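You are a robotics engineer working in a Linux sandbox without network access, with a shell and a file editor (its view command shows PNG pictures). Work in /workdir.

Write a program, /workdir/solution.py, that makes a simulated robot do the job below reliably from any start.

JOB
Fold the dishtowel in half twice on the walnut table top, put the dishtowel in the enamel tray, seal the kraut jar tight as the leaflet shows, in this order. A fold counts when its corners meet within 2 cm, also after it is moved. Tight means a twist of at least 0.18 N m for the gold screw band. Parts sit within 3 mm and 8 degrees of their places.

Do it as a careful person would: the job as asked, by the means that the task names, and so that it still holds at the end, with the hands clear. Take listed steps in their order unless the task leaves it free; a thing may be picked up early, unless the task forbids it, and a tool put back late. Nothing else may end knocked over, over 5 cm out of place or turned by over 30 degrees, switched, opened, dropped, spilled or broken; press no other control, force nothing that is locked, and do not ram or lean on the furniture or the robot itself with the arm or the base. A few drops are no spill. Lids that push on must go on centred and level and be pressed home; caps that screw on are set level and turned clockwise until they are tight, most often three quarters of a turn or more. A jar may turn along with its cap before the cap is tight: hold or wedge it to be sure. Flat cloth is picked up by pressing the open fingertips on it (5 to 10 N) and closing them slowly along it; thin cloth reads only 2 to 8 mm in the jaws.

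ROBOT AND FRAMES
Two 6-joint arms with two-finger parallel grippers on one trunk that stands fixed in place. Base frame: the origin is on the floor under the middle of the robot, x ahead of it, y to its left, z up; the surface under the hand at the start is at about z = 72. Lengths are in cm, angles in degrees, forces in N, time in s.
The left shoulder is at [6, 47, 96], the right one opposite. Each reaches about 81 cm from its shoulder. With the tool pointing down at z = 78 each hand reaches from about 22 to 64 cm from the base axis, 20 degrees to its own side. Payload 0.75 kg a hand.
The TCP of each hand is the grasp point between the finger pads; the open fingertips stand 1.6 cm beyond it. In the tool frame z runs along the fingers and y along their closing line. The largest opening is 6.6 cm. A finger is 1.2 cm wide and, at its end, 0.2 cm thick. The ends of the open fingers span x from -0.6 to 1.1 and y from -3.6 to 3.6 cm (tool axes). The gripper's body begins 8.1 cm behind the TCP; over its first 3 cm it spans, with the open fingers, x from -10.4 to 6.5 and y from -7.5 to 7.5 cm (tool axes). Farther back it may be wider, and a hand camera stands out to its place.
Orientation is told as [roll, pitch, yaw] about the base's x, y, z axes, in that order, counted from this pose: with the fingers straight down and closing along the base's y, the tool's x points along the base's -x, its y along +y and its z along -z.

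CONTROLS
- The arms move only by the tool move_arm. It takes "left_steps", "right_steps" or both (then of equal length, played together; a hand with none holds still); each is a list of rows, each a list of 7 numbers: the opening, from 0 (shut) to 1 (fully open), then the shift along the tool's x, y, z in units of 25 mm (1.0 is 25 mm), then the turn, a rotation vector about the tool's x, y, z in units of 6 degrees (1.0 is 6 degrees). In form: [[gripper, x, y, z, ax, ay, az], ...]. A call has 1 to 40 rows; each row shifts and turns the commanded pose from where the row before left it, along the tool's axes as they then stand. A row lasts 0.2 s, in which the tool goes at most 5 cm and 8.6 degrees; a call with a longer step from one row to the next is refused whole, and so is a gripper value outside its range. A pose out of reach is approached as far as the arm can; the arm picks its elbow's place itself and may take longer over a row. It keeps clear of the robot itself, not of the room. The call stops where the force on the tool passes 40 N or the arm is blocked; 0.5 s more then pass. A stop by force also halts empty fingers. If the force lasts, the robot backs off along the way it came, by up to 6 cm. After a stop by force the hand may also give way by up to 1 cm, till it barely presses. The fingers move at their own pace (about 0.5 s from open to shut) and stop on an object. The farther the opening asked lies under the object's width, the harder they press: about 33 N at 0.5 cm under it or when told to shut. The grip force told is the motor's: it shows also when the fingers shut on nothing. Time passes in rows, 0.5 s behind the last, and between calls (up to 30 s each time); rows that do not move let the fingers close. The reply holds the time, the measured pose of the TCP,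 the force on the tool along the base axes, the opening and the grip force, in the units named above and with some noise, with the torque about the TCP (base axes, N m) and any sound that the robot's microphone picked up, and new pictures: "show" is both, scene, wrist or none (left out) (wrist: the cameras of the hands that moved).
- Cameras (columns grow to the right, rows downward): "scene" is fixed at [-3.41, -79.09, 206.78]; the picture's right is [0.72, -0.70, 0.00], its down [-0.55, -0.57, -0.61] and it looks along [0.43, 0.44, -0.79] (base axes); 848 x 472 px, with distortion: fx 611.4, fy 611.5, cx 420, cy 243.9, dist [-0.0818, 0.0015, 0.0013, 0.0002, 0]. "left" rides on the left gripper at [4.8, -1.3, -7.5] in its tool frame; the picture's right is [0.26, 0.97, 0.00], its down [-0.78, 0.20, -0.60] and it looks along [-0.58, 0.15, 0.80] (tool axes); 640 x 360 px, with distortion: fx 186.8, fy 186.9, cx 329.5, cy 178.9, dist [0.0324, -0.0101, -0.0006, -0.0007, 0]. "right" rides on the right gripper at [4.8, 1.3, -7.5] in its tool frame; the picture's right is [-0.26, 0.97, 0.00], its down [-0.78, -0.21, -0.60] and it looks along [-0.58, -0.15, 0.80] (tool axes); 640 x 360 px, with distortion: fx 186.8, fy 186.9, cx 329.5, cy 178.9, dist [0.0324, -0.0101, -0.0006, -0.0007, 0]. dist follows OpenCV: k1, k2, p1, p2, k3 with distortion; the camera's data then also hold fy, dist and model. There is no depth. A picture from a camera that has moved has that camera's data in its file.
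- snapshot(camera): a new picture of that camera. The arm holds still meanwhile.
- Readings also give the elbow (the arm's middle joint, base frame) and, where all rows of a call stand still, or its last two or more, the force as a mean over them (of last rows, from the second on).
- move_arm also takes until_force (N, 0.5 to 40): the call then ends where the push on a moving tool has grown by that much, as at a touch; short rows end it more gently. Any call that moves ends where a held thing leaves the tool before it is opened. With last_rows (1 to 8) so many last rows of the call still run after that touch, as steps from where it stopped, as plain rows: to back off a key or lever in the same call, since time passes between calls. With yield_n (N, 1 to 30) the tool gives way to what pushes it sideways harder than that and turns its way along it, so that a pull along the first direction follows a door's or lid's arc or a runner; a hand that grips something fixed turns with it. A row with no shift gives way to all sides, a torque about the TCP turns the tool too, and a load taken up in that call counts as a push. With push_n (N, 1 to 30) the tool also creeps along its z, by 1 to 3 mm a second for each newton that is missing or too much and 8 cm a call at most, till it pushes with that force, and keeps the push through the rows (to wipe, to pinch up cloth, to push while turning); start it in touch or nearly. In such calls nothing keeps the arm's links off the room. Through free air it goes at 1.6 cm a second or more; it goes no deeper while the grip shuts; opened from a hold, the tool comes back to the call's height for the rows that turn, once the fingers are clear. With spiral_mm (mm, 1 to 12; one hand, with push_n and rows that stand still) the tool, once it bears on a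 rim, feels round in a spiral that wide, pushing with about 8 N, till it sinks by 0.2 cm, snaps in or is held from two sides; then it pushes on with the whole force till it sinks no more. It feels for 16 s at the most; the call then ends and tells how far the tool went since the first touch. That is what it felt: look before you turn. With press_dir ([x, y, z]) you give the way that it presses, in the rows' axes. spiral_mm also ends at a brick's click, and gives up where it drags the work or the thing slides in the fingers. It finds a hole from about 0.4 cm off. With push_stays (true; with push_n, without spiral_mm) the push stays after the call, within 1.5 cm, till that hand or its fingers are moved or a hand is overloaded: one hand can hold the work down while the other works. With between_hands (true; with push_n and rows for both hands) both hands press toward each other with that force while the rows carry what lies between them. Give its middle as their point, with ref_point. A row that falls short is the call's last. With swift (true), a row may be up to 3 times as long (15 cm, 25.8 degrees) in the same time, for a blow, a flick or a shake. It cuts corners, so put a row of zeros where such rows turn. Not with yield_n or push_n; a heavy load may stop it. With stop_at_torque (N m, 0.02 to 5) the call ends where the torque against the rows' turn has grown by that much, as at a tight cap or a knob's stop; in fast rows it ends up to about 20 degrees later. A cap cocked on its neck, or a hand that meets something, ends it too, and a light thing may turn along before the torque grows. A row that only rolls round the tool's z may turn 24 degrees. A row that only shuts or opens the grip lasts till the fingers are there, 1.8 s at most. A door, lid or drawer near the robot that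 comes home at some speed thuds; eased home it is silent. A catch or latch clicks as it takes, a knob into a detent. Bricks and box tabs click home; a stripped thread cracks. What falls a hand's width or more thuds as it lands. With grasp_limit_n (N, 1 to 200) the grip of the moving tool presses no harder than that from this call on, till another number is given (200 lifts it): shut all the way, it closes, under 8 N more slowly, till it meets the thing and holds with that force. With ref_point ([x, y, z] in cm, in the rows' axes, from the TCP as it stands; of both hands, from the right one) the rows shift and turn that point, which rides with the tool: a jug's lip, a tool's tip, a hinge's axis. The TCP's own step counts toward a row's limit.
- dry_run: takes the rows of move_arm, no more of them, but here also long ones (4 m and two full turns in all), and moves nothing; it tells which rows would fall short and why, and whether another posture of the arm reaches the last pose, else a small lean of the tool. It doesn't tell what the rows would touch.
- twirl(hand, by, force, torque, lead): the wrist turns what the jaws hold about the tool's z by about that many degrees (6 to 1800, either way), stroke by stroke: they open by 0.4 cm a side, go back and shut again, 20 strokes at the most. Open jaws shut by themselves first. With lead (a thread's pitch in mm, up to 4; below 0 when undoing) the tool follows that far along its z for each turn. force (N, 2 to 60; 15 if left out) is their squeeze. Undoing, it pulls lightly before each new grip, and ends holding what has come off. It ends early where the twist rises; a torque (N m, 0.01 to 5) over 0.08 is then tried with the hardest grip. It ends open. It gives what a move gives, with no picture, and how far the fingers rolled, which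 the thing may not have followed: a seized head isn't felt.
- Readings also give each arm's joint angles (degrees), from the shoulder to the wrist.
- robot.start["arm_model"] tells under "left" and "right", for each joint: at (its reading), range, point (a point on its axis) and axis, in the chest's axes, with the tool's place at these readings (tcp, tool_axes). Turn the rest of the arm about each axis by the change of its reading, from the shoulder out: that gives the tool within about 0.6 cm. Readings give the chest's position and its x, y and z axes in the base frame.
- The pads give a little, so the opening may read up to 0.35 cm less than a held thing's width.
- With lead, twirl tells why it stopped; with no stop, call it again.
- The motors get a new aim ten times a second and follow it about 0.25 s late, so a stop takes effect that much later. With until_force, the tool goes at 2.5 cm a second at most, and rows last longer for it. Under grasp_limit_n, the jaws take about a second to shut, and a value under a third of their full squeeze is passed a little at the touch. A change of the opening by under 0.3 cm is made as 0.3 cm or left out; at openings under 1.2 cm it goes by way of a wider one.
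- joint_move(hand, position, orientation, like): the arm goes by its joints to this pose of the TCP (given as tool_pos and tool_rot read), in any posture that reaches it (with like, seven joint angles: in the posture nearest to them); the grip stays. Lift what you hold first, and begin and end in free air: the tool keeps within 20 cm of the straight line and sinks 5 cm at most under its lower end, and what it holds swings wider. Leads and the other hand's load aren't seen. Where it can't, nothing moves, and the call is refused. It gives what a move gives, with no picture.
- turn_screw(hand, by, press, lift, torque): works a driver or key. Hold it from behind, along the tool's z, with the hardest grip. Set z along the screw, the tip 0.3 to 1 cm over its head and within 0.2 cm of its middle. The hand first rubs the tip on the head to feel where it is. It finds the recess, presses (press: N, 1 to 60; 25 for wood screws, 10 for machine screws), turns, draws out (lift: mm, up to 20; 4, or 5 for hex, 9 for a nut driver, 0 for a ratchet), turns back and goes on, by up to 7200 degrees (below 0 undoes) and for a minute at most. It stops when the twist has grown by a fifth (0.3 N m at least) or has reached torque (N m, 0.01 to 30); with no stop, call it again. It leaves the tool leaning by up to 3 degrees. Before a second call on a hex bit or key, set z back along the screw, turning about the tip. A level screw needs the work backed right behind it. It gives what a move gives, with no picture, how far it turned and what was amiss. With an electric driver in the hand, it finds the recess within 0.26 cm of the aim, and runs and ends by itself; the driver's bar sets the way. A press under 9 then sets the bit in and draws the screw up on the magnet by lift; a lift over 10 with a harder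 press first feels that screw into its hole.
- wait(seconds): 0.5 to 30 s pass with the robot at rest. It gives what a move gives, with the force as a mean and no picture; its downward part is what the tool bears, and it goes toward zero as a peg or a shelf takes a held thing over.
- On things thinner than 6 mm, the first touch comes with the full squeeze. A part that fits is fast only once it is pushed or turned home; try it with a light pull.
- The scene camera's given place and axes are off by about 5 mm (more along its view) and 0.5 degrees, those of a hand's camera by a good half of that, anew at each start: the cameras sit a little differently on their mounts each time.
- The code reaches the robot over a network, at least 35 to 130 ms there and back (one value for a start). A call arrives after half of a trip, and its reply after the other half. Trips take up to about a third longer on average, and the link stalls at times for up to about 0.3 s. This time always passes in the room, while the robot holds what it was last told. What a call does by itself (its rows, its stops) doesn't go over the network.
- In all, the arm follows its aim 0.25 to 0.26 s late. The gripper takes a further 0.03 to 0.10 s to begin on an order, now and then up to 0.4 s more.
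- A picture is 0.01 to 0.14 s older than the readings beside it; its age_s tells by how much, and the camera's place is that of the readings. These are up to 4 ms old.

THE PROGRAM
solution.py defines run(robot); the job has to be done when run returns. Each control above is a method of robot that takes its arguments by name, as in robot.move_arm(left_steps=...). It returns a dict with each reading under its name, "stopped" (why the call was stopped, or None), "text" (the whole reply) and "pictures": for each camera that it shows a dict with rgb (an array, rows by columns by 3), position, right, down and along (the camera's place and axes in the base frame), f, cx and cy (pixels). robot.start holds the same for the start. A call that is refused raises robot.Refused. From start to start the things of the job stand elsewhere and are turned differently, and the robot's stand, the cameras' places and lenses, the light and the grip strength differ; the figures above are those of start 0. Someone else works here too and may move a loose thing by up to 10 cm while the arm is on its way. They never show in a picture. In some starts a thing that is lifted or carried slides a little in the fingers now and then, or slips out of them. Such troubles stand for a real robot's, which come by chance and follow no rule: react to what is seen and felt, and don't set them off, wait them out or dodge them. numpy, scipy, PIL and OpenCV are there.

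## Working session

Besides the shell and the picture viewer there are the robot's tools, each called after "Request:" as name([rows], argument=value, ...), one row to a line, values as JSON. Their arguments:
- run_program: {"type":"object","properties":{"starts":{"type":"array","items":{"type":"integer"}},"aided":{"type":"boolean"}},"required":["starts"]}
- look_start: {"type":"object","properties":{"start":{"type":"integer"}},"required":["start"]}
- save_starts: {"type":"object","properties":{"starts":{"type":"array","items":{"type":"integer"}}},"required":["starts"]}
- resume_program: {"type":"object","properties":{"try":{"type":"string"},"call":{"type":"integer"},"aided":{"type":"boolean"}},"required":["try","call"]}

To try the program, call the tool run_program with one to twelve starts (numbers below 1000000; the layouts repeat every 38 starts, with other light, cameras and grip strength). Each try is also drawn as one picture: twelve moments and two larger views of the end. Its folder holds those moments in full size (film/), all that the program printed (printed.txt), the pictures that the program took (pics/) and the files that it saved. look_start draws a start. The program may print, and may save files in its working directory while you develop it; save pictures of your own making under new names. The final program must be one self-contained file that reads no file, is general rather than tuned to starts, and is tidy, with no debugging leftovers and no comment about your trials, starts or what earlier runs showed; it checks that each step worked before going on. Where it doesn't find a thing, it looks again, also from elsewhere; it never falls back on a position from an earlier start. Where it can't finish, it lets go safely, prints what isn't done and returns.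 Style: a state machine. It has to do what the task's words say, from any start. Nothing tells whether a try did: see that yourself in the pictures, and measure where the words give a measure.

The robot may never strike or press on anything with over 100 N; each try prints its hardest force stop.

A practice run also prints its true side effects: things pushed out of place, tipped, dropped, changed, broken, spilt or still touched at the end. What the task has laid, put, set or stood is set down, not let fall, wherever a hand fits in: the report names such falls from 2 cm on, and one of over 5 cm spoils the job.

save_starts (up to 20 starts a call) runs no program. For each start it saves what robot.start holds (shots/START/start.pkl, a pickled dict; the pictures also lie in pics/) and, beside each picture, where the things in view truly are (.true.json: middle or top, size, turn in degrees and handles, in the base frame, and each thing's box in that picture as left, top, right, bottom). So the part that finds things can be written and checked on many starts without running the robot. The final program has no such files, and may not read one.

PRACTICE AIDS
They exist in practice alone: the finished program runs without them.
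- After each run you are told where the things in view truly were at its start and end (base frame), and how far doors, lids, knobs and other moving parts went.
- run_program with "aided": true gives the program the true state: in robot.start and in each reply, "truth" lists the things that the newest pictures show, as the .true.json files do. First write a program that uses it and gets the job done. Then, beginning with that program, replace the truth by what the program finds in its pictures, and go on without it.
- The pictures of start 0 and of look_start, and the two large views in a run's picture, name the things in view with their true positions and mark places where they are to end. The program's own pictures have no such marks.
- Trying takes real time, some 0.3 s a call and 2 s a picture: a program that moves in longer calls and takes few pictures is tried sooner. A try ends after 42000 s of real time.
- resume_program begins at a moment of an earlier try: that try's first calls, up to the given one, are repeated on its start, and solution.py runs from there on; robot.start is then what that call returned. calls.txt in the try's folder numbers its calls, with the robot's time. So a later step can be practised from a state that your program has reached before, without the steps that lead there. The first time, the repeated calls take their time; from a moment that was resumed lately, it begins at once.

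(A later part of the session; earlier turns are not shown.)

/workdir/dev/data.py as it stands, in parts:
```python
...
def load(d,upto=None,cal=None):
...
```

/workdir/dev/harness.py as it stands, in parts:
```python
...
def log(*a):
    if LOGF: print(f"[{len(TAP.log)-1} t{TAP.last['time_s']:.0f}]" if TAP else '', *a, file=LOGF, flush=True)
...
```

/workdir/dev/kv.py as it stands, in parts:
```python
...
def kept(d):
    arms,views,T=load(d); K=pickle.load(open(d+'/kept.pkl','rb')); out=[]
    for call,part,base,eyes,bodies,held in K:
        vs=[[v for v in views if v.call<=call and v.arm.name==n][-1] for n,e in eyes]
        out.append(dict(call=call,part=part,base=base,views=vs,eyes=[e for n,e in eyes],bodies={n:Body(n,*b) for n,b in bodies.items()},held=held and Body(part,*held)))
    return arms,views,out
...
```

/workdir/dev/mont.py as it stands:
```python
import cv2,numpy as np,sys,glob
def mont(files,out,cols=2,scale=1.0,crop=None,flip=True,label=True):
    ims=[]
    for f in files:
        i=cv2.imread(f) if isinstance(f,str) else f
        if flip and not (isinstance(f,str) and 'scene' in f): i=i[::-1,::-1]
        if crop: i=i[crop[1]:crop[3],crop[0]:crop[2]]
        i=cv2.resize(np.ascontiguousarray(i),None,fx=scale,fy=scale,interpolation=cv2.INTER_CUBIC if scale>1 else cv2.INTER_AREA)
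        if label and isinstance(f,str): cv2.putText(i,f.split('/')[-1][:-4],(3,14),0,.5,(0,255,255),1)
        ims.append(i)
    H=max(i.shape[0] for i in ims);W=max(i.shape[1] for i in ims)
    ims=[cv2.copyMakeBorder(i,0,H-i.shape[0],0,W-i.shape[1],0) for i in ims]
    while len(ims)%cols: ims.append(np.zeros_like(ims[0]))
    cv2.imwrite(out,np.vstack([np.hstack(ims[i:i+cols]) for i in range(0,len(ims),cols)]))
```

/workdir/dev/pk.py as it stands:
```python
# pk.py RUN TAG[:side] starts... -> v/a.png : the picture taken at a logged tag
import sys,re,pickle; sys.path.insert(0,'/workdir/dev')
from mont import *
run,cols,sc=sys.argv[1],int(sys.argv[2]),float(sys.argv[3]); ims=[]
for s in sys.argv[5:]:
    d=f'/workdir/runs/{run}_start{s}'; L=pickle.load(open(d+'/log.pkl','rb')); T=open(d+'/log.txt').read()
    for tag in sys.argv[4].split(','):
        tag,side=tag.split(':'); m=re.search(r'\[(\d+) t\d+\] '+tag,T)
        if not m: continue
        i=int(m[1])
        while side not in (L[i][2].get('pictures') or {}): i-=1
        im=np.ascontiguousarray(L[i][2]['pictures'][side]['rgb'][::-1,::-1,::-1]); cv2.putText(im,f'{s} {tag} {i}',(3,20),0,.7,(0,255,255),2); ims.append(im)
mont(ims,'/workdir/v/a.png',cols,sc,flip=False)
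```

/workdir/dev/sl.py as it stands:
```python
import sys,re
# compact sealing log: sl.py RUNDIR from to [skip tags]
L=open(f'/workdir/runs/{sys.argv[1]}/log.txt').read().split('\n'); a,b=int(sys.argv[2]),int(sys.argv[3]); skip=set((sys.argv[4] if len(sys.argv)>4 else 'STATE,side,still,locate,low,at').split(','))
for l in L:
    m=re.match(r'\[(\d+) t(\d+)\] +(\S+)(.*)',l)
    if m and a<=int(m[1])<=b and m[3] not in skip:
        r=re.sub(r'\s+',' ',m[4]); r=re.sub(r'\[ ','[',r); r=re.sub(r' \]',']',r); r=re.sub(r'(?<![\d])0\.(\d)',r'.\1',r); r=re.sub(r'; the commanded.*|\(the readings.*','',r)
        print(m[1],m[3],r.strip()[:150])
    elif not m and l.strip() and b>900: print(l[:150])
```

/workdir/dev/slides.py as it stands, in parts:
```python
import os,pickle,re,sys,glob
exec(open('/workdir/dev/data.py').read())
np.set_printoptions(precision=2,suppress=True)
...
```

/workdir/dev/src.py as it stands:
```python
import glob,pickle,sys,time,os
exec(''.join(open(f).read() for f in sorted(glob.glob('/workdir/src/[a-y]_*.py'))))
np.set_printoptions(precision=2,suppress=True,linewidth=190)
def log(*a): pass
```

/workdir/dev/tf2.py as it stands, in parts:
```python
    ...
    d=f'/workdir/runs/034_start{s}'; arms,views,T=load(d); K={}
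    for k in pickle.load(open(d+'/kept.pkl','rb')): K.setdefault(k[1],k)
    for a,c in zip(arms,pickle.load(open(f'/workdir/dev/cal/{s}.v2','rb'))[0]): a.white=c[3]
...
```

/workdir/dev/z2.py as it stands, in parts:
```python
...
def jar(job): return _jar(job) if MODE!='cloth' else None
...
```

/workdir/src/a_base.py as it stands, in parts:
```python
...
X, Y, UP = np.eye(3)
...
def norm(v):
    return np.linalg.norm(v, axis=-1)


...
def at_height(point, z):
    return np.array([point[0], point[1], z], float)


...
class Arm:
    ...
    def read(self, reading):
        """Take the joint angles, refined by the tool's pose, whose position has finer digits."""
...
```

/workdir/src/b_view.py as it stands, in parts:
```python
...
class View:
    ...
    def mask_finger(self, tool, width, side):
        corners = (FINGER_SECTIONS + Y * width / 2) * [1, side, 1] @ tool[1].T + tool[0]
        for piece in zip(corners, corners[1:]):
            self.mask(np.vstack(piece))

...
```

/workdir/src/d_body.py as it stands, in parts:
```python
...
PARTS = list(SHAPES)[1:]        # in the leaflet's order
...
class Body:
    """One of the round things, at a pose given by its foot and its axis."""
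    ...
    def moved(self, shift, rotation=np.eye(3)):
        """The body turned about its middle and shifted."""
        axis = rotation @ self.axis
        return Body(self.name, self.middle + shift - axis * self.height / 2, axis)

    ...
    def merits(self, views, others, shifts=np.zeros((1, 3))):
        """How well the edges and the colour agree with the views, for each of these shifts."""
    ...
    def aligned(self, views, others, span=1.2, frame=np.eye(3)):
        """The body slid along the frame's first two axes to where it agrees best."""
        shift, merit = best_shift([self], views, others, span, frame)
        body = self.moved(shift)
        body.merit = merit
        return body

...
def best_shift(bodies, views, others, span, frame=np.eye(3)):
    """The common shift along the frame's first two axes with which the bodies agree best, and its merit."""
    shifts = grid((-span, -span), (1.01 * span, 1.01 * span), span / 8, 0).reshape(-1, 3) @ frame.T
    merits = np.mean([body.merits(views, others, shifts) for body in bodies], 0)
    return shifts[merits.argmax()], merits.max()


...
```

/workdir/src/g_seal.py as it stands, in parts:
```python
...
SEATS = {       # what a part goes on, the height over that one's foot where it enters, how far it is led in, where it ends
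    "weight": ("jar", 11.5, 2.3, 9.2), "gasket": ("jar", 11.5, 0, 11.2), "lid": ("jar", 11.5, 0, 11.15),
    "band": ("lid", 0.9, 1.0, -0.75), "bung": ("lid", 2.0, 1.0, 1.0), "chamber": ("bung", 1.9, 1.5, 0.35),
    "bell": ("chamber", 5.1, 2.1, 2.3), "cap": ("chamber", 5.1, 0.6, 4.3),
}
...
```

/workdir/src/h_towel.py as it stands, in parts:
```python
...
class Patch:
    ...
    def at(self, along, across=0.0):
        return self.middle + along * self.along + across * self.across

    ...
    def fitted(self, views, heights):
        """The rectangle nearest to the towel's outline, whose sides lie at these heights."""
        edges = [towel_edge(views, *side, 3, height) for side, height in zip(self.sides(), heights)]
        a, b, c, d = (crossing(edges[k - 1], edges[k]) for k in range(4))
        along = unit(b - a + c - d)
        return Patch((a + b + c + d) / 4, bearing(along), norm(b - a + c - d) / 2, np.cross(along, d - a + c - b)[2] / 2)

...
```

```bash
cd /workdir; python3 dev/sl.py 035_start3 195 260 | cut -c1-175; python3 dev/sl.py 035_start1 180 312 | cut -c1-175
```

```text
196 gripped 5.63
197 load [-.06 .02 2.1] [.01 -0. -1.] merit .77 w 5.63 band [33.6 47. 74.4] lean 0 m.77 err [-.17 .22 -.28] T0
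201 load [-.07 .02 2.07] [.01 -.01 -1.] merit .71 w 5.63 band [41. 16.9 85.5] lean 1 m.71 err [-.08 .32 -.32] T1
206 over [.04 -.1 .24] [0. .8 -3.] [.2 -.2] z12.2 T1
207 down [-.09 .22 -.37] [4.72 -3.12 1.61] [.1 .1] z11.6 T1
208 sunk [-.19 .17 -.75] [9.92 -9.15 10.63] [-.1 .1] z11.3 T1
210 twist 110 6 36 -.12 -.43 [-.08 .19 .08] [-3.7 3.3 8.1] 166.0 164.0 [0. 0.] z10.9 T0
212 twist 110 6 -74 -.19 -.66 [.32 .43 -.03] [3.7 -4.7 18.3] 56.0 164.0 [0. 0.] z10.7 T0
214 twist 86.27631215727618 6 -160 -.18 -.87 [.21 .31 .07] [2.5 -3.3 20.6] -30.0 164.0 [0. 0.] z10.7 T0
218 let go [0. 0.] z10.7 T0
226 gripped 5.63
228 twist 60 6 92 -.17 -.68 [-.11 -.28 -.01] [-6.1 5.1 13.3] -90.0 164.0 [0. 0.] z10.6 T0
230 twist 60 6 32 -.06 -.75 [.11 -.01 .07] [-8. 5.8 14.6] -150.0 164.0 [0. 0.] z10.5 T0
232 twist 60 6 -28 -.06 -.94 [.08 .01 .07] [2. -1.5 16.3] 150.0 164.0 [0. 0.] z10.5 T0
234 twist 60 6 -87 -.06 -1.01 [.22 .21 .3] [-3.2 3. 14.4] 90.0 164.0 [0. 0.] z10.4 T0
236 twist 15 12 -101 -.48 -1.67 [.21 .24 .42] [6. -5.3 19.5] 79.0 154.0 [0. 0.] z10.4 T0
236 TROUBLE screw the fingers have slid on the band
240 let go [0. 0.] z10.4 T0
247 gripped 5.65
249 twist 60 6 93 -.25 -1.07 [.02 .11 .31] [-1.7 1. 13.] 22.0 97.0 [0. 0.] z10.4 T0
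251 twist 15 12 79 -.5 -1.66 [.19 .16 .42] [2.5 -2.9 19.7] 10.0 86.0 [0. 0.] z10.4 T0
251 TROUBLE screw the fingers have slid on the band
255 let go [0. 0.] z10.4 T0
181 examined [.02 -.02 .16] lid [36. 6.6 84.4] lean 6 m.58 err [-.29 .16 .07] T5 [-.1 -.1] z11.0 T5
184 inspected band [36.6 20.2 73.] lean 0 m1.07 err [-.19 .14 .07] T0
193 gripped 5.71
194 load [.06 .01 1.8] [.02 -0. -1.] merit .79 w 5.71 band [36.6 20.3 74.9] lean 1 m.79 err [-.31 .16 .07] T0
198 load [.07 .01 1.79] [.01 -0. -1.] merit .67 w 5.71 band [36.1 6.7 85.9] lean 0 m.67 err [-.36 .12 -.01] T0
203 over [-.02 .03 .23] [-.4 1.6 -.8] [0. 0.] z12.3 T0
204 down [-.08 .02 -.39] [5.23 -7.19 1.01] [0. 0.] z11.7 T0
205 sunk [-.05 -.05 -.48] [3.53 -3.09 11.7] [0. -.1] z11.6 T0
205 TROUBLE insert the band does not go in
213 load [.04 -.01 1.8] [.01 -0. -1.] merit .7 w 5.65 band [36. 6.7 85.9] lean 0 m.70 err [-.38 .08 .03] T0
215 over [-.02 .02 .27] [1.4 -1.4 -1.] [-.1 0.] z12.3 T0
216 down [.03 -.05 -.08] [4.24 -7.05 1.55] [0. 0.] z12.0 T0
217 stir .25 [-.01 .12 -.2] [-6.4 7.4 -2.2] [0. .1] z11.9 T0
218 stir .33 [-.04 .02 -.21] [1.7 -2.7 1.] [-.1 0.] z11.9 T0
219 sunk [0. .04 -1.11] [8.04 -9.87 7.97] [0. 0.] z11.0 T0
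221 twist 110 6 37 -.14 -.37 [.18 -.09 .05] [-5.5 6.3 11.8] -94.0 77.0 [0. .1] z10.9 T0
223 twist 110 6 -73 -.15 -.55 [-.25 .1 .09] [-9.9 11.8 11.1] 155.0 77.0 [0. 0.] z10.7 T0
225 twist 86.79342009207336 6 -160 -.13 -.69 [.3 .35 .06] [6.2 -7.3 18.6] 69.0 77.0 [0. 0.] z10.7 T0
229 let go [0. 0.] z10.7 T0
238 gripped 5.63
240 twist 60 6 93 -.08 -.62 [.21 .01 .07] [-1.1 1.3 15.5] 9.0 77.0 [0. 0.] z10.6 T0
242 twist 60 6 33 -.04 -.68 [.23 .2 .09] [3.9 -4.6 17.9] -51.0 77.0 [0. 0.] z10.5 T0
244 twist 60 6 -26 -.1 -.78 [.43 .16 .08] [-2.2 3.2 14.3] -111.0 77.0 [0. 0.] z10.5 T0
246 twist 60 6 -86 -.08 -.87 [.4 .33 .33] [3.4 -4.4 17.9] -170.0 76.0 [0. 0.] z10.4 T0
248 twist 15 12 -100 -.14 -1.02 [.11 -.13 .43] [-3. 4.8 19.4] 177.0 64.0 [0. 0.] z10.4 T0
252 let go [0. 0.] z10.4 T0
257 examined [-.01 -.02 .01] band [36.1 6.7 83.4] lean 1 m.86 err [-.33 .18 .13] T0 [0. 0.] z10.4 T0
260 inspected bung [59.2 29.7 73.1] lean 180 m.86 err [-.29 .15 .19] T180
268 gripped 1.71
269 load [-.47 .03 .42] [.77 0. .64] merit .5 w 1.64 bung [58.9 30. 74.2] lean 179 m.50 err [-.28 .17 .18] T179
270 load [-.48 .01 .44] [.78 0. .63] merit .47 w 1.64 bung [50.8 30.9 74.5] lean 89 m.47 err [-.27 .18 .04] T90
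277 inspected bung [50.9 30.8 73.2] lean 90 m.63 err [-.36 .18 .1] T90
282 gripped 1.64
283 load [1.38 -.03 2.51] [-.77 0. -.64] merit .46 w 1.6 bung [50.9 30.6 74.5] lean 90 m.46 err [-.39 -.01 -.27] T90
287 load [1.4 -.03 2.48] [-.76 0. -.65] merit .34 w 1.6 bung [36.1 7. 86.7] lean 1 m.34 err [-.19 .09 .1] T3
290 over [-.03 .01 .27] [-.6 .7 -1.] [-.1 .1] z13.4 T2
291 down [-.02 -.03 -.21] [2.09 -7.28 2.6] [-.1 .1] z12.9 T2
292 sunk [.01 -.09 -.47] [.78 -1.41 8.87] [-.1 0.] z12.6 T2
292 TROUBLE insert the bung does not go in
300 load [1.72 -.04 2.42] [-.74 .01 -.67] merit .37 w 1.58 bung [35.8 6.8 86.8] lean 1 m.37 err [-.53 .13 .17] T2
305 over [.02 .02 .25] [-.1 2.7 -1.6] [.2 .1] z13.3 T1
306 down [.03 .04 -.04] [.8 -4.2 3.8] [.2 .1] z13.0 T1
307 stir .25 [-.14 .02 -.2] [1.7 -5.6 3.] [0. .1] z12.9 T0
308 stir .33 [-.13 -0. -.28] [-1.2 -3.4 3.] [0. .1] z12.8 T0
309 sunk [-.13 -.03 -.45] [.21 -2.22 9.46] [0. 0.] z12.6 T1
309 TROUBLE insert the bung does not go in
```

```bash
cd /workdir; cat dev/data.py dev/dist.py; grep -h SOUND runs/02[23]*/log.txt runs/035*/log.txt | cut -d' ' -f3- | sort | uniq -c; grep -h "examined" runs/035*/log.txt | cut -c1-150 | awk '{print $1,$4,$5,$6,$7,$8}' | head -0; grep -c "" dev/pk.py
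```

```text
exec(open('/workdir/dev/src.py').read())
NAMES=dict(weight='stoneware pickle weight',gasket='orange jar gasket',lid='white airlock lid',band='gold screw band',bung='black rubber bung',chamber='clear airlock chamber',bell='green airlock bell',cap='red airlock cap',jar='kraut jar',board='airlock parts board',tray='enamel tray',towel='dishtowel',leaflet='kraut jar leaflet',table='walnut table top')
SURVEYS={s:f'/workdir/runs/020_start{s}' for s in(0,1,2,7,9,11,15,18,20,22,29,34)}; SURVEYS.update({s:f'/workdir/runs/013_start{s}' for s in(6,8,10,13)}); SURVEYS.update({s:f'/workdir/runs/009_start{s}' for s in(3,4,5,14)})
def load(d,upto=None,cal=None):
    L=pickle.load(open(d+'/log.pkl','rb')); s=int(d.split('start')[-1].split('_')[0]); arms=[Arm(n,L[0][2]) for n in('left','right')]
    f=d+'/cal.pkl' if os.path.exists(d+'/cal.pkl') else f'/workdir/dev/cal/{s}.pkl'
    for a,c in zip(arms,pickle.load(open(f,'rb'))): a.offsets,a.sag,a.mount=c
    views=[];T={}
    for i,e in enumerate(L[:upto]):
        r=e[2]
        for t in r.get('truth') or []: T[t['name']]=t
        if 'left_tool_pos' in r:
            for a in arms: a.read(r)
        for a in arms:
            if a.name in (r.get('pictures') or {}): v=View(r['pictures'][a.name],a); v.call=i; v.T={k:T[n] for k,n in NAMES.items() if n in T}; views.append(v)
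    for a in arms:
        if any(v.arm is a for v in views): balance_white(a,views[:30])
    return arms,views,{k:T[n] for k,n in NAMES.items() if n in T}
def draw(v,bodies,c=None,r=60,k=4,others=()):
    p=v.project(bodies[0].middle if c is None else c); M=np.array([[-k,0,k*(r+p[0])],[0,-k,k*(r+p[1])]],float)
    im=cv2.warpAffine(v.rgb,M,(int(2*r*k),int(2*r*k)),flags=cv2.INTER_CUBIC)
    for b in bodies:
        P=b.edges(v,list(bodies)+list(others))[0]
        for q in v.project(P)@M[:,:2].T+M[:,2]: cv2.circle(im,(int(round(q[0])),int(round(q[1]))),1,(255,0,255),-1)
    return im[...,::-1]
def sheet(ims,n=4,f='v/a.png'):
    ims=list(ims); ims+=[ims[0]*0]*(-len(ims)%n); cv2.imwrite(f,np.vstack([np.hstack(ims[i:i+n]) for i in range(0,len(ims),n)]))
def profile(pairs,r1,z0,z1,st=.02,others=()):
    """pairs: (body, view). mean edginess over (r,z) on the half facing the eye and the far half"""
    R=np.arange(.1,r1,st);Z=np.arange(z1,z0,-st); acc=np.zeros((2,len(Z),len(R))); n=acc*0
    for b,v in pairs:
        f=unit(np.cross(b.axis,np.cross(v.eye-b.foot,b.axis))); s=np.cross(b.axis,f)
        for th in np.arange(0,6.28,.2):
            P=b.foot+Z[:,None,None]*b.axis+R[None,:,None]*(np.cos(th)*f+np.sin(th)*s); px,nn=v.normals(P,np.cos(th)*s-np.sin(th)*f)
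            ok=v.shows(px); k=int(np.cos(th)<0); e=v.edginess(px,nn); acc[k]+=np.minimum(e/(1-e),5)*ok; n[k]+=ok
    return acc/(n+1),R,Z
def show_profile(pairs,r1,z0,z1,st=.02,k=2):
    A,R,Z=profile(pairs,r1,z0,z1,st); A=A/A.max((1,2),keepdims=True); im=np.stack([A[0],(A[0]*A[1])**.5,A[1]],-1)**1.5
    im=cv2.resize((im*255).astype(np.uint8),None,fx=k,fy=k,interpolation=cv2.INTER_CUBIC)
    for ring in pairs[0][0].rings:
        for r in ring[:2]:
            for z in ring[2:]: cv2.circle(im,(int(((r-.1)/st+.5)*k),int(((z1-z)/st+.5)*k)),3,(0,255,255),1)
    return im
import pickle,glob,sys,numpy as np
for d in sorted(glob.glob('/workdir/runs/%s_start*'%sys.argv[1])):
    try: L=pickle.load(open(d+'/log.pkl','rb'))
    except Exception: continue
    T={};o=[]
    for i,e in enumerate(L):
        for t in e[2].get('truth') or []:
            c=t.get('centre',t.get('top')); n=t['name']
            if c is None or n=='dishtowel': continue
            if n in T and np.linalg.norm(np.subtract(c,T[n])[:2])>1.5: o.append(f"{n.split()[-1]}@{i}:{np.subtract(c,T[n]).round().tolist()}")
            T[n]=c
    if o: print(d[14:],o[:4],flush=True)
      1    SOUND heard snap
      6    SOUND heard thud
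      1    SOUND heard thud, thud
13
```

```bash
cd /workdir; cat > dev/fm.py <<'E'
# true and false merits of examine, offline
import os,pickle,sys
exec(open('/workdir/dev/data.py').read())
for d in sys.argv[1:]:
    D='/workdir/runs/'+d; arms,views,T=load(D); K=[k for k in pickle.load(open(D+'/kept.pkl','rb')) if len(k)==6 and k[5] is None]
    for call,part,base,eyes,B,_ in K:
        V=[v for v in views if v.call<=call][-3:]
        if [v.arm.name for v in V]!=['left','left','right']: continue
        V[2].eye=eyes[1][1]; V[2].mask_finger(V[1].tool,6.6,1)
        bodies={n:Body(n,*b) for n,b in B.items()}; out=[]
        k=PARTS.index(part)
        for name in PARTS[k:k+2]:
            place=Body(name,bodies[SEATS[name][0]].at(SEATS[name][3]))
            others=[b for n,b in bodies.items() if n!=name and not(name=='weight' and n=='jar')]
            body=place.aligned(V[:2],others,1.0).aligned(V,others,0.6,np.eye(3)[:,[2,0,1]]).fitted(V,others,(0.2,0.2,0.2,3,3,3))
            out.append(f"{name} {body.merit:.2f} top {body.merits(V[:2],others)[0]:.2f} side {body.merits(V[2:],others)[0]:.2f} off {(body.middle-place.middle).round(1)} l{body.lean:.0f}")
        print(d[4:],call,' | FALSE '.join(out),flush=True)
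E
OMP_NUM_THREADS=1 timeout 550 python3 dev/fm.py 035_start11 035_start1 035_start3 2>&1 | tail -40
```

```text
start11 122 weight 0.46 top 0.63 side 0.12 off [-0.2 -0.1 -0.3] l1 | FALSE gasket 0.35 top 0.30 side 0.44 off [-0.2  0.1 -0. ] l2
start11 151 gasket 0.35 top 0.30 side 0.44 off [-0.2  0.2 -0.1] l2 | FALSE lid 0.17 top 0.16 side 0.21 off [ 0.1 -0.1 -0.7] l1
start11 167 gasket 0.34 top 0.28 side 0.46 off [-0.2  0.1 -0.1] l1 | FALSE lid 0.24 top 0.23 side 0.26 off [ 0.  -0.2 -0.7] l1
start11 195 lid 0.55 top 0.56 side 0.53 off [ 0.1  0.1 -0.2] l1 | FALSE band 0.19 top 0.25 side 0.06 off [ 1.2  0.5 -0.7] l1
start11 283 band 0.83 top 0.93 side 0.64 off [-0.   0.  -0.1] l1 | FALSE bung 0.31 top 0.36 side 0.21 off [ 0.2 -0.1 -0.5] l1
start11 326 bung 0.67 top 0.78 side 0.46 off [-0.2  0.1  0.6] l2 | FALSE chamber 0.08 top 0.05 side 0.13 off [ 0.4  0.  -0.6] l1
start11 336 bung 0.73 top 0.86 side 0.46 off [-0.2 -0.   0.4] l4 | FALSE chamber 0.05 top 0.04 side 0.08 off [ 0.7  0.1 -0.2] l1
start11 346 bung 0.74 top 0.89 side 0.44 off [-0.2  0.   0.3] l3 | FALSE chamber 0.04 top 0.01 side 0.10 off [0.6 0.1 0. ] l1
start11 423 chamber 0.51 top 0.51 side 0.50 off [ 0.1  0.2 -0. ] l1 | FALSE bell 0.17 top 0.15 side 0.23 off [ 0.3  0.7 -0.3] l2
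start11 451 bell 0.54 top 0.70 side 0.22 off [0.1 0.  0.1] l1 | FALSE cap 0.14 top 0.13 side 0.15 off [ 0.3  0.5 -0.6] l2
start1 126 weight 0.48 top 0.66 side 0.13 off [0.2 0.1 0. ] l1 | FALSE gasket 0.26 top 0.17 side 0.42 off [-0.1  0.4 -0.2] l0
start1 153 gasket 1.05 top 1.14 side 0.86 off [-0.2 -0.1  0.3] l5 | FALSE lid 0.39 top 0.40 side 0.38 off [-0.2 -0.1 -0.2] l3
start1 181 lid 0.58 top 0.56 side 0.62 off [ 0.  -0.   0.2] l6 | FALSE band 0.23 top 0.25 side 0.20 off [-0.9 -0.6 -0.3] l0
start1 257 band 0.86 top 1.00 side 0.60 off [-0. -0.  0.] l1 | FALSE bung 0.19 top 0.24 side 0.07 off [-0.3 -0.1  0. ] l1
start3 128 weight 0.42 top 0.57 side 0.10 off [-0.1  0.1  0.1] l1 | FALSE gasket 0.31 top 0.29 side 0.37 off [-0.1 -0.3 -0. ] l1
start3 156 gasket 1.08 top 1.17 side 0.91 off [-0.1  0.   0.2] l2 | FALSE lid 0.40 top 0.41 side 0.38 off [-0.1 -0.  -0.2] l2
start3 186 lid 0.60 top 0.62 side 0.57 off [-0.  -0.   0.1] l4 | FALSE band 0.16 top 0.11 side 0.26 off [-0.1 -0.4 -0.2] l1
```

```bash
cd /workdir; OMP_NUM_THREADS=1 timeout 500 python3 - <<'E'
import pickle,glob,numpy as np
n=0
for d in sorted(glob.glob('/workdir/runs/03[1-5]_start*')):
    try: L=pickle.load(open(d+'/log.pkl','rb'))
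    except Exception: continue
    T={};o=[];n+=1
    for i,e in enumerate(L):
        for t in e[2].get('truth') or []:
            c=t.get('centre',t.get('top')); nm=t['name']
            if c is None or nm not in('enamel tray','airlock parts board','kraut jar leaflet'): continue
            if nm in T and np.linalg.norm(np.subtract(c,T[nm])[:2])>1.: o.append(f"{nm.split()[-1]}@{i}:{np.subtract(c,T[nm]).round().tolist()}")
            T[nm]=c
    if o: print(d[14:],o[:4],flush=True)
print(n)
E
```

```text
59
```

```bash
cd /workdir; grep -h "examined\|centred" runs/035_start{0,1,3,7,11}/log.txt | grep -E "gasket|lid|centred" | sed 's/  */ /g' | cut -c1-170; OMP_NUM_THREADS=1 python3 - <<'E'
import os,pickle,sys
exec(open('/workdir/dev/data.py').read())
for s in (0,1,3,7,11):
    D=f'/workdir/runs/035_start{s}'; arms,views,T=load(D); j=np.array(T['jar']['centre'])
    print(s,' '.join(f"{n}{(np.array(T[n]['centre'])-j)[:2].round(1)}z{T[n]['foot_top_z'][0]-72:.1f}T{T[n]['tilt']}" for n in ('weight','gasket','lid','band')))
    c=[int(l[1:].split()[0]) for l in open(D+'/log.txt') if '] locate' in l][0]
    V=[v for v in views if v.call<=c][-2:]; jar=Body('jar',at_height(V[-1].T['jar']['centre'],72)); b=Body('weight',jar.at(9.2)).aligned(V,[],1.0).fitted(V,[],(0.2,0.2,0.2,3,3,3)); print('  false weight',round(b.merit,2))
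E
```

```text
[154 t333] examined [ 0.22 -0.26 0.11] gasket [41. 12.4 83.4] lean 2 m0.99 err [-0.03 -0.19 -0.2 ] T5 [ 0.1 -0.2] z11.1 T5
[165 t352] centred [0. 0.] z11.2 T2
[170 t362] examined [ 0.1 -0.07 0.05] gasket [40.7 12.6 83.3] lean 4 m0.96 err [-0.1 -0.23 -0.15] T2 [0. 0.] z11.2 T2
[202 t408] examined [ 0.12 0.04 -0.07] lid [40.8 12.7 84. ] lean 1 m0.45 err [-0.04 -0.12 -0.24] T2 [0. 0.] z11.1 T2
[153 t333] examined [-0.18 -0.11 0.3 ] gasket [35.8 6.5 83.7] lean 5 m1.05 err [-0.28 0.17 0.15] T5 [-0.3 -0.2] z11.1 T5
[181 t378] examined [ 0.02 -0.02 0.16] lid [36. 6.6 84.4] lean 6 m0.58 err [-0.29 0.16 0.07] T5 [-0.1 -0.1] z11.0 T5
[156 t342] examined [-0.12 0.01 0.23] gasket [40.6 16.6 83.3] lean 2 m1.09 err [-0.01 0.32 -0.2 ] T3 [-0.1 0. ] z11.1 T3
[186 t388] examined [-0.01 -0.01 0.14] lid [40.7 16.6 84. ] lean 4 m0.60 err [-0.01 0.28 -0.24] T3 [0. 0.] z11.0 T3
[146 t327] examined [-0.1 0.13 0.25] gasket [41.6 13.7 83.6] lean 3 m1.00 err [-0.08 0.16 0.03] T4 [-0.1 0.1] z11.1 T4
[176 t374] examined [-0.02 0.1 -0.01] lid [41.7 13.7 84.1] lean 2 m0.57 err [-0.12 0.26 -0.17] T4 [0. 0.] z11.0 T4
[151 t332] examined [-0.19 0.19 -0.09] gasket [35. 7.7 83.4] lean 2 m0.35 err [-4.44 -8.39 11.16] T180 [4.2 8.6] z0.0 T180
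[162 t351] centred [4.3 8.4] z0.0 T180
[167 t360] examined [-0.16 0.12 -0.08] gasket [34.8 7.8 83.4] lean 1 m0.34 err [-4.56 -8.26 11.18] T180 [4.3 8.4] z0.0 T180
[195 t405] examined [ 0.14 0.12 -0.15] lid [35.2 7.8 84.1] lean 1 m0.56 err [ 0.05 -0.04 0.06] T0 [0. 0.1] z11.0 T0
0 weight[0.6 0.2]z9.3T7 gasket[0.7 0.1]z11.1T7 lid[0.7 0.2]z11.1T7 band[0.6 0.2]z10.3T7
  false weight 0.13
1 weight[0.  0.1]z9.2T0 gasket[0. 0.]z11.2T0 lid[0. 0.]z11.1T0 band[0. 0.]z10.4T0
  false weight 0.05
3 weight[0.1 0. ]z9.2T0 gasket[0. 0.]z11.2T0 lid[0. 0.]z11.1T0 band[0. 0.]z10.4T0
  false weight 0.08
7 weight[0. 0.]z9.2T0 gasket[0.  0.1]z11.2T0 lid[0. 0.]z11.1T0 band[0. 0.]z10.4T0
  false weight 0.08
11 weight[0. 0.]z9.2T0 gasket[4.2 8.4]z0.0T180 lid[0. 0.]z11.0T0 band[0. 0.]z10.3T0
  false weight 0.08
```

```bash
cd /workdir; cat > dev/fm2.py <<'E'
import os,pickle,sys
exec(open('/workdir/dev/data.py').read())
for d in sys.argv[1:]:
    D='/workdir/runs/'+d; arms,views,T=load(D); K=[k for k in pickle.load(open(D+'/kept.pkl','rb')) if len(k)==6 and k[5] is None]
    cs=[int(l[1:].split()[0]) for l in open(D+'/log.txt') if '] locate' in l]; seen=set()
    for call,part,base,eyes,B,_ in K+[(480,'cap',0,0,dict(K[-1][4],cap=(K[-1][4]['chamber'][0]+UP*4.4,UP)),0)] if d=='035_start11' else K:
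        if part in seen: continue
        seen.add(part); V=[v for v in views if v.call<=call and v.arm.name=='left'][-2:]
        bodies={n:Body(n,*b) for n,b in B.items()}; L=[bodies[n] for n in ['jar']+PARTS[:PARTS.index(part)] if n not in('weight','bell')]; O=list(bodies.values())
        out=[]
        for sh in ((0,0,0),(4,1,0),(-2,5,0),(7,-6,0)):
            M=[b.moved(np.array(sh)) for b in L]; O2=[b.moved(np.array(sh)) if b.foot[2]>80 or b.name=='jar' else b for b in O]
            for span in (3.2,.6,.15):
                s,m=best_shift(M,V,O2,span); M=[b.moved(s) for b in M]; O2=[b.moved(s) if b.foot[2]>80 or b.name=='jar' else b for b in O2]
            ms=[b.merits(V,O2)[0] for b in M]; out.append(f"{max(ms):.2f}({norm(M[0].foot-L[0].foot):.0f})" if any(sh) else ' '.join(f'{m:.2f}' for m in ms)+' |')
        print(d[4:],part,*out,flush=True)
E
OMP_NUM_THREADS=1 timeout 550 python3 dev/fm2.py 035_start11 035_start1 2>&1 | tail -40; grep -h "low look" runs/035*/log.txt | awk '{n=$5; for(i=1;i<=NF;i++) if($i ~ /^m[0-9-]/) a[n]=a[n]" "substr($i,2)} END{for(n in a) print n,a[n]}' | cut -c1-200; for s in 0 1 3 7 11; do grep "\] locate" runs/035_start$s/log.txt | head -1 | cut -c1-60; done
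```

```text
start11 weight 0.75 | 0.73(0) 0.14(1) -0.05(8)
start11 gasket 0.67 | 0.65(0) 0.11(2) -0.06(13)
start11 lid 0.66 0.33 | 0.64(0) 0.17(1) -0.05(8)
start11 band 0.59 0.00 0.50 | 0.59(0) 0.06(1) 0.00(8)
start11 bung 0.58 0.00 0.22 0.83 | 0.82(0) 0.11(4) 0.00(14)
start11 chamber 0.60 0.00 0.09 0.77 0.04 | 0.77(0) 0.24(1) 0.00(6)
start11 bell 0.64 0.00 0.00 0.76 0.00 0.50 | 0.76(0) 0.25(1) 0.00(4)
start11 cap 0.59 0.00 0.00 0.70 0.00 0.14 | 0.71(0) 0.21(1) 0.00(7)
start1 weight 0.78 | 0.78(0) 0.04(2) -0.06(10)
start1 gasket 0.67 | 0.66(0) 0.15(2) -0.05(10)
start1 lid 0.67 0.27 | 0.66(0) 0.01(8) -0.05(9)
start1 band 0.61 0.00 0.46 | 0.59(0) 0.06(2) 0.00(9)
bung  0.95 0.93 0.65 0.85 0.84
jar  0.57 0.72 0.57 0.78 0.84 0.85
bell  0.87
cap  0.86 0.98
weight  0.85 0.79 0.81 0.68 0.72 0.80 0.78
lid  0.51 0.69 0.72 0.70 0.67
gasket  1.13 0.95 1.20 1.17 1.16
chamber  0.52 0.59 0.45 0.50
band  1.00 0.94 1.02 0.94 0.99 1.00 0.95 0.91 0.96 0.93 0.91 0.91 0.91 0.89 0.90 0.96 0.88 0.88 0.87 0.86 0.88 0.87
[95 t240] locate [-0.13  0.06  0.  ] 0.79 jar [40.8 12.6 77.
[95 t239] locate [-0.17  0.07  0.  ] 0.81 jar [36.1  6.6 77.
[73 t196] locate [-0.02  0.06  0.  ] 0.82 jar [40.7 16.6 77.
[67 t186] locate [-0.15 -0.02  0.  ] 0.84 jar [41.8 13.6 77.
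[84 t213] locate [0.04 0.04 0.  ] 0.79 jar [35.1  7.6 77.8] 
```

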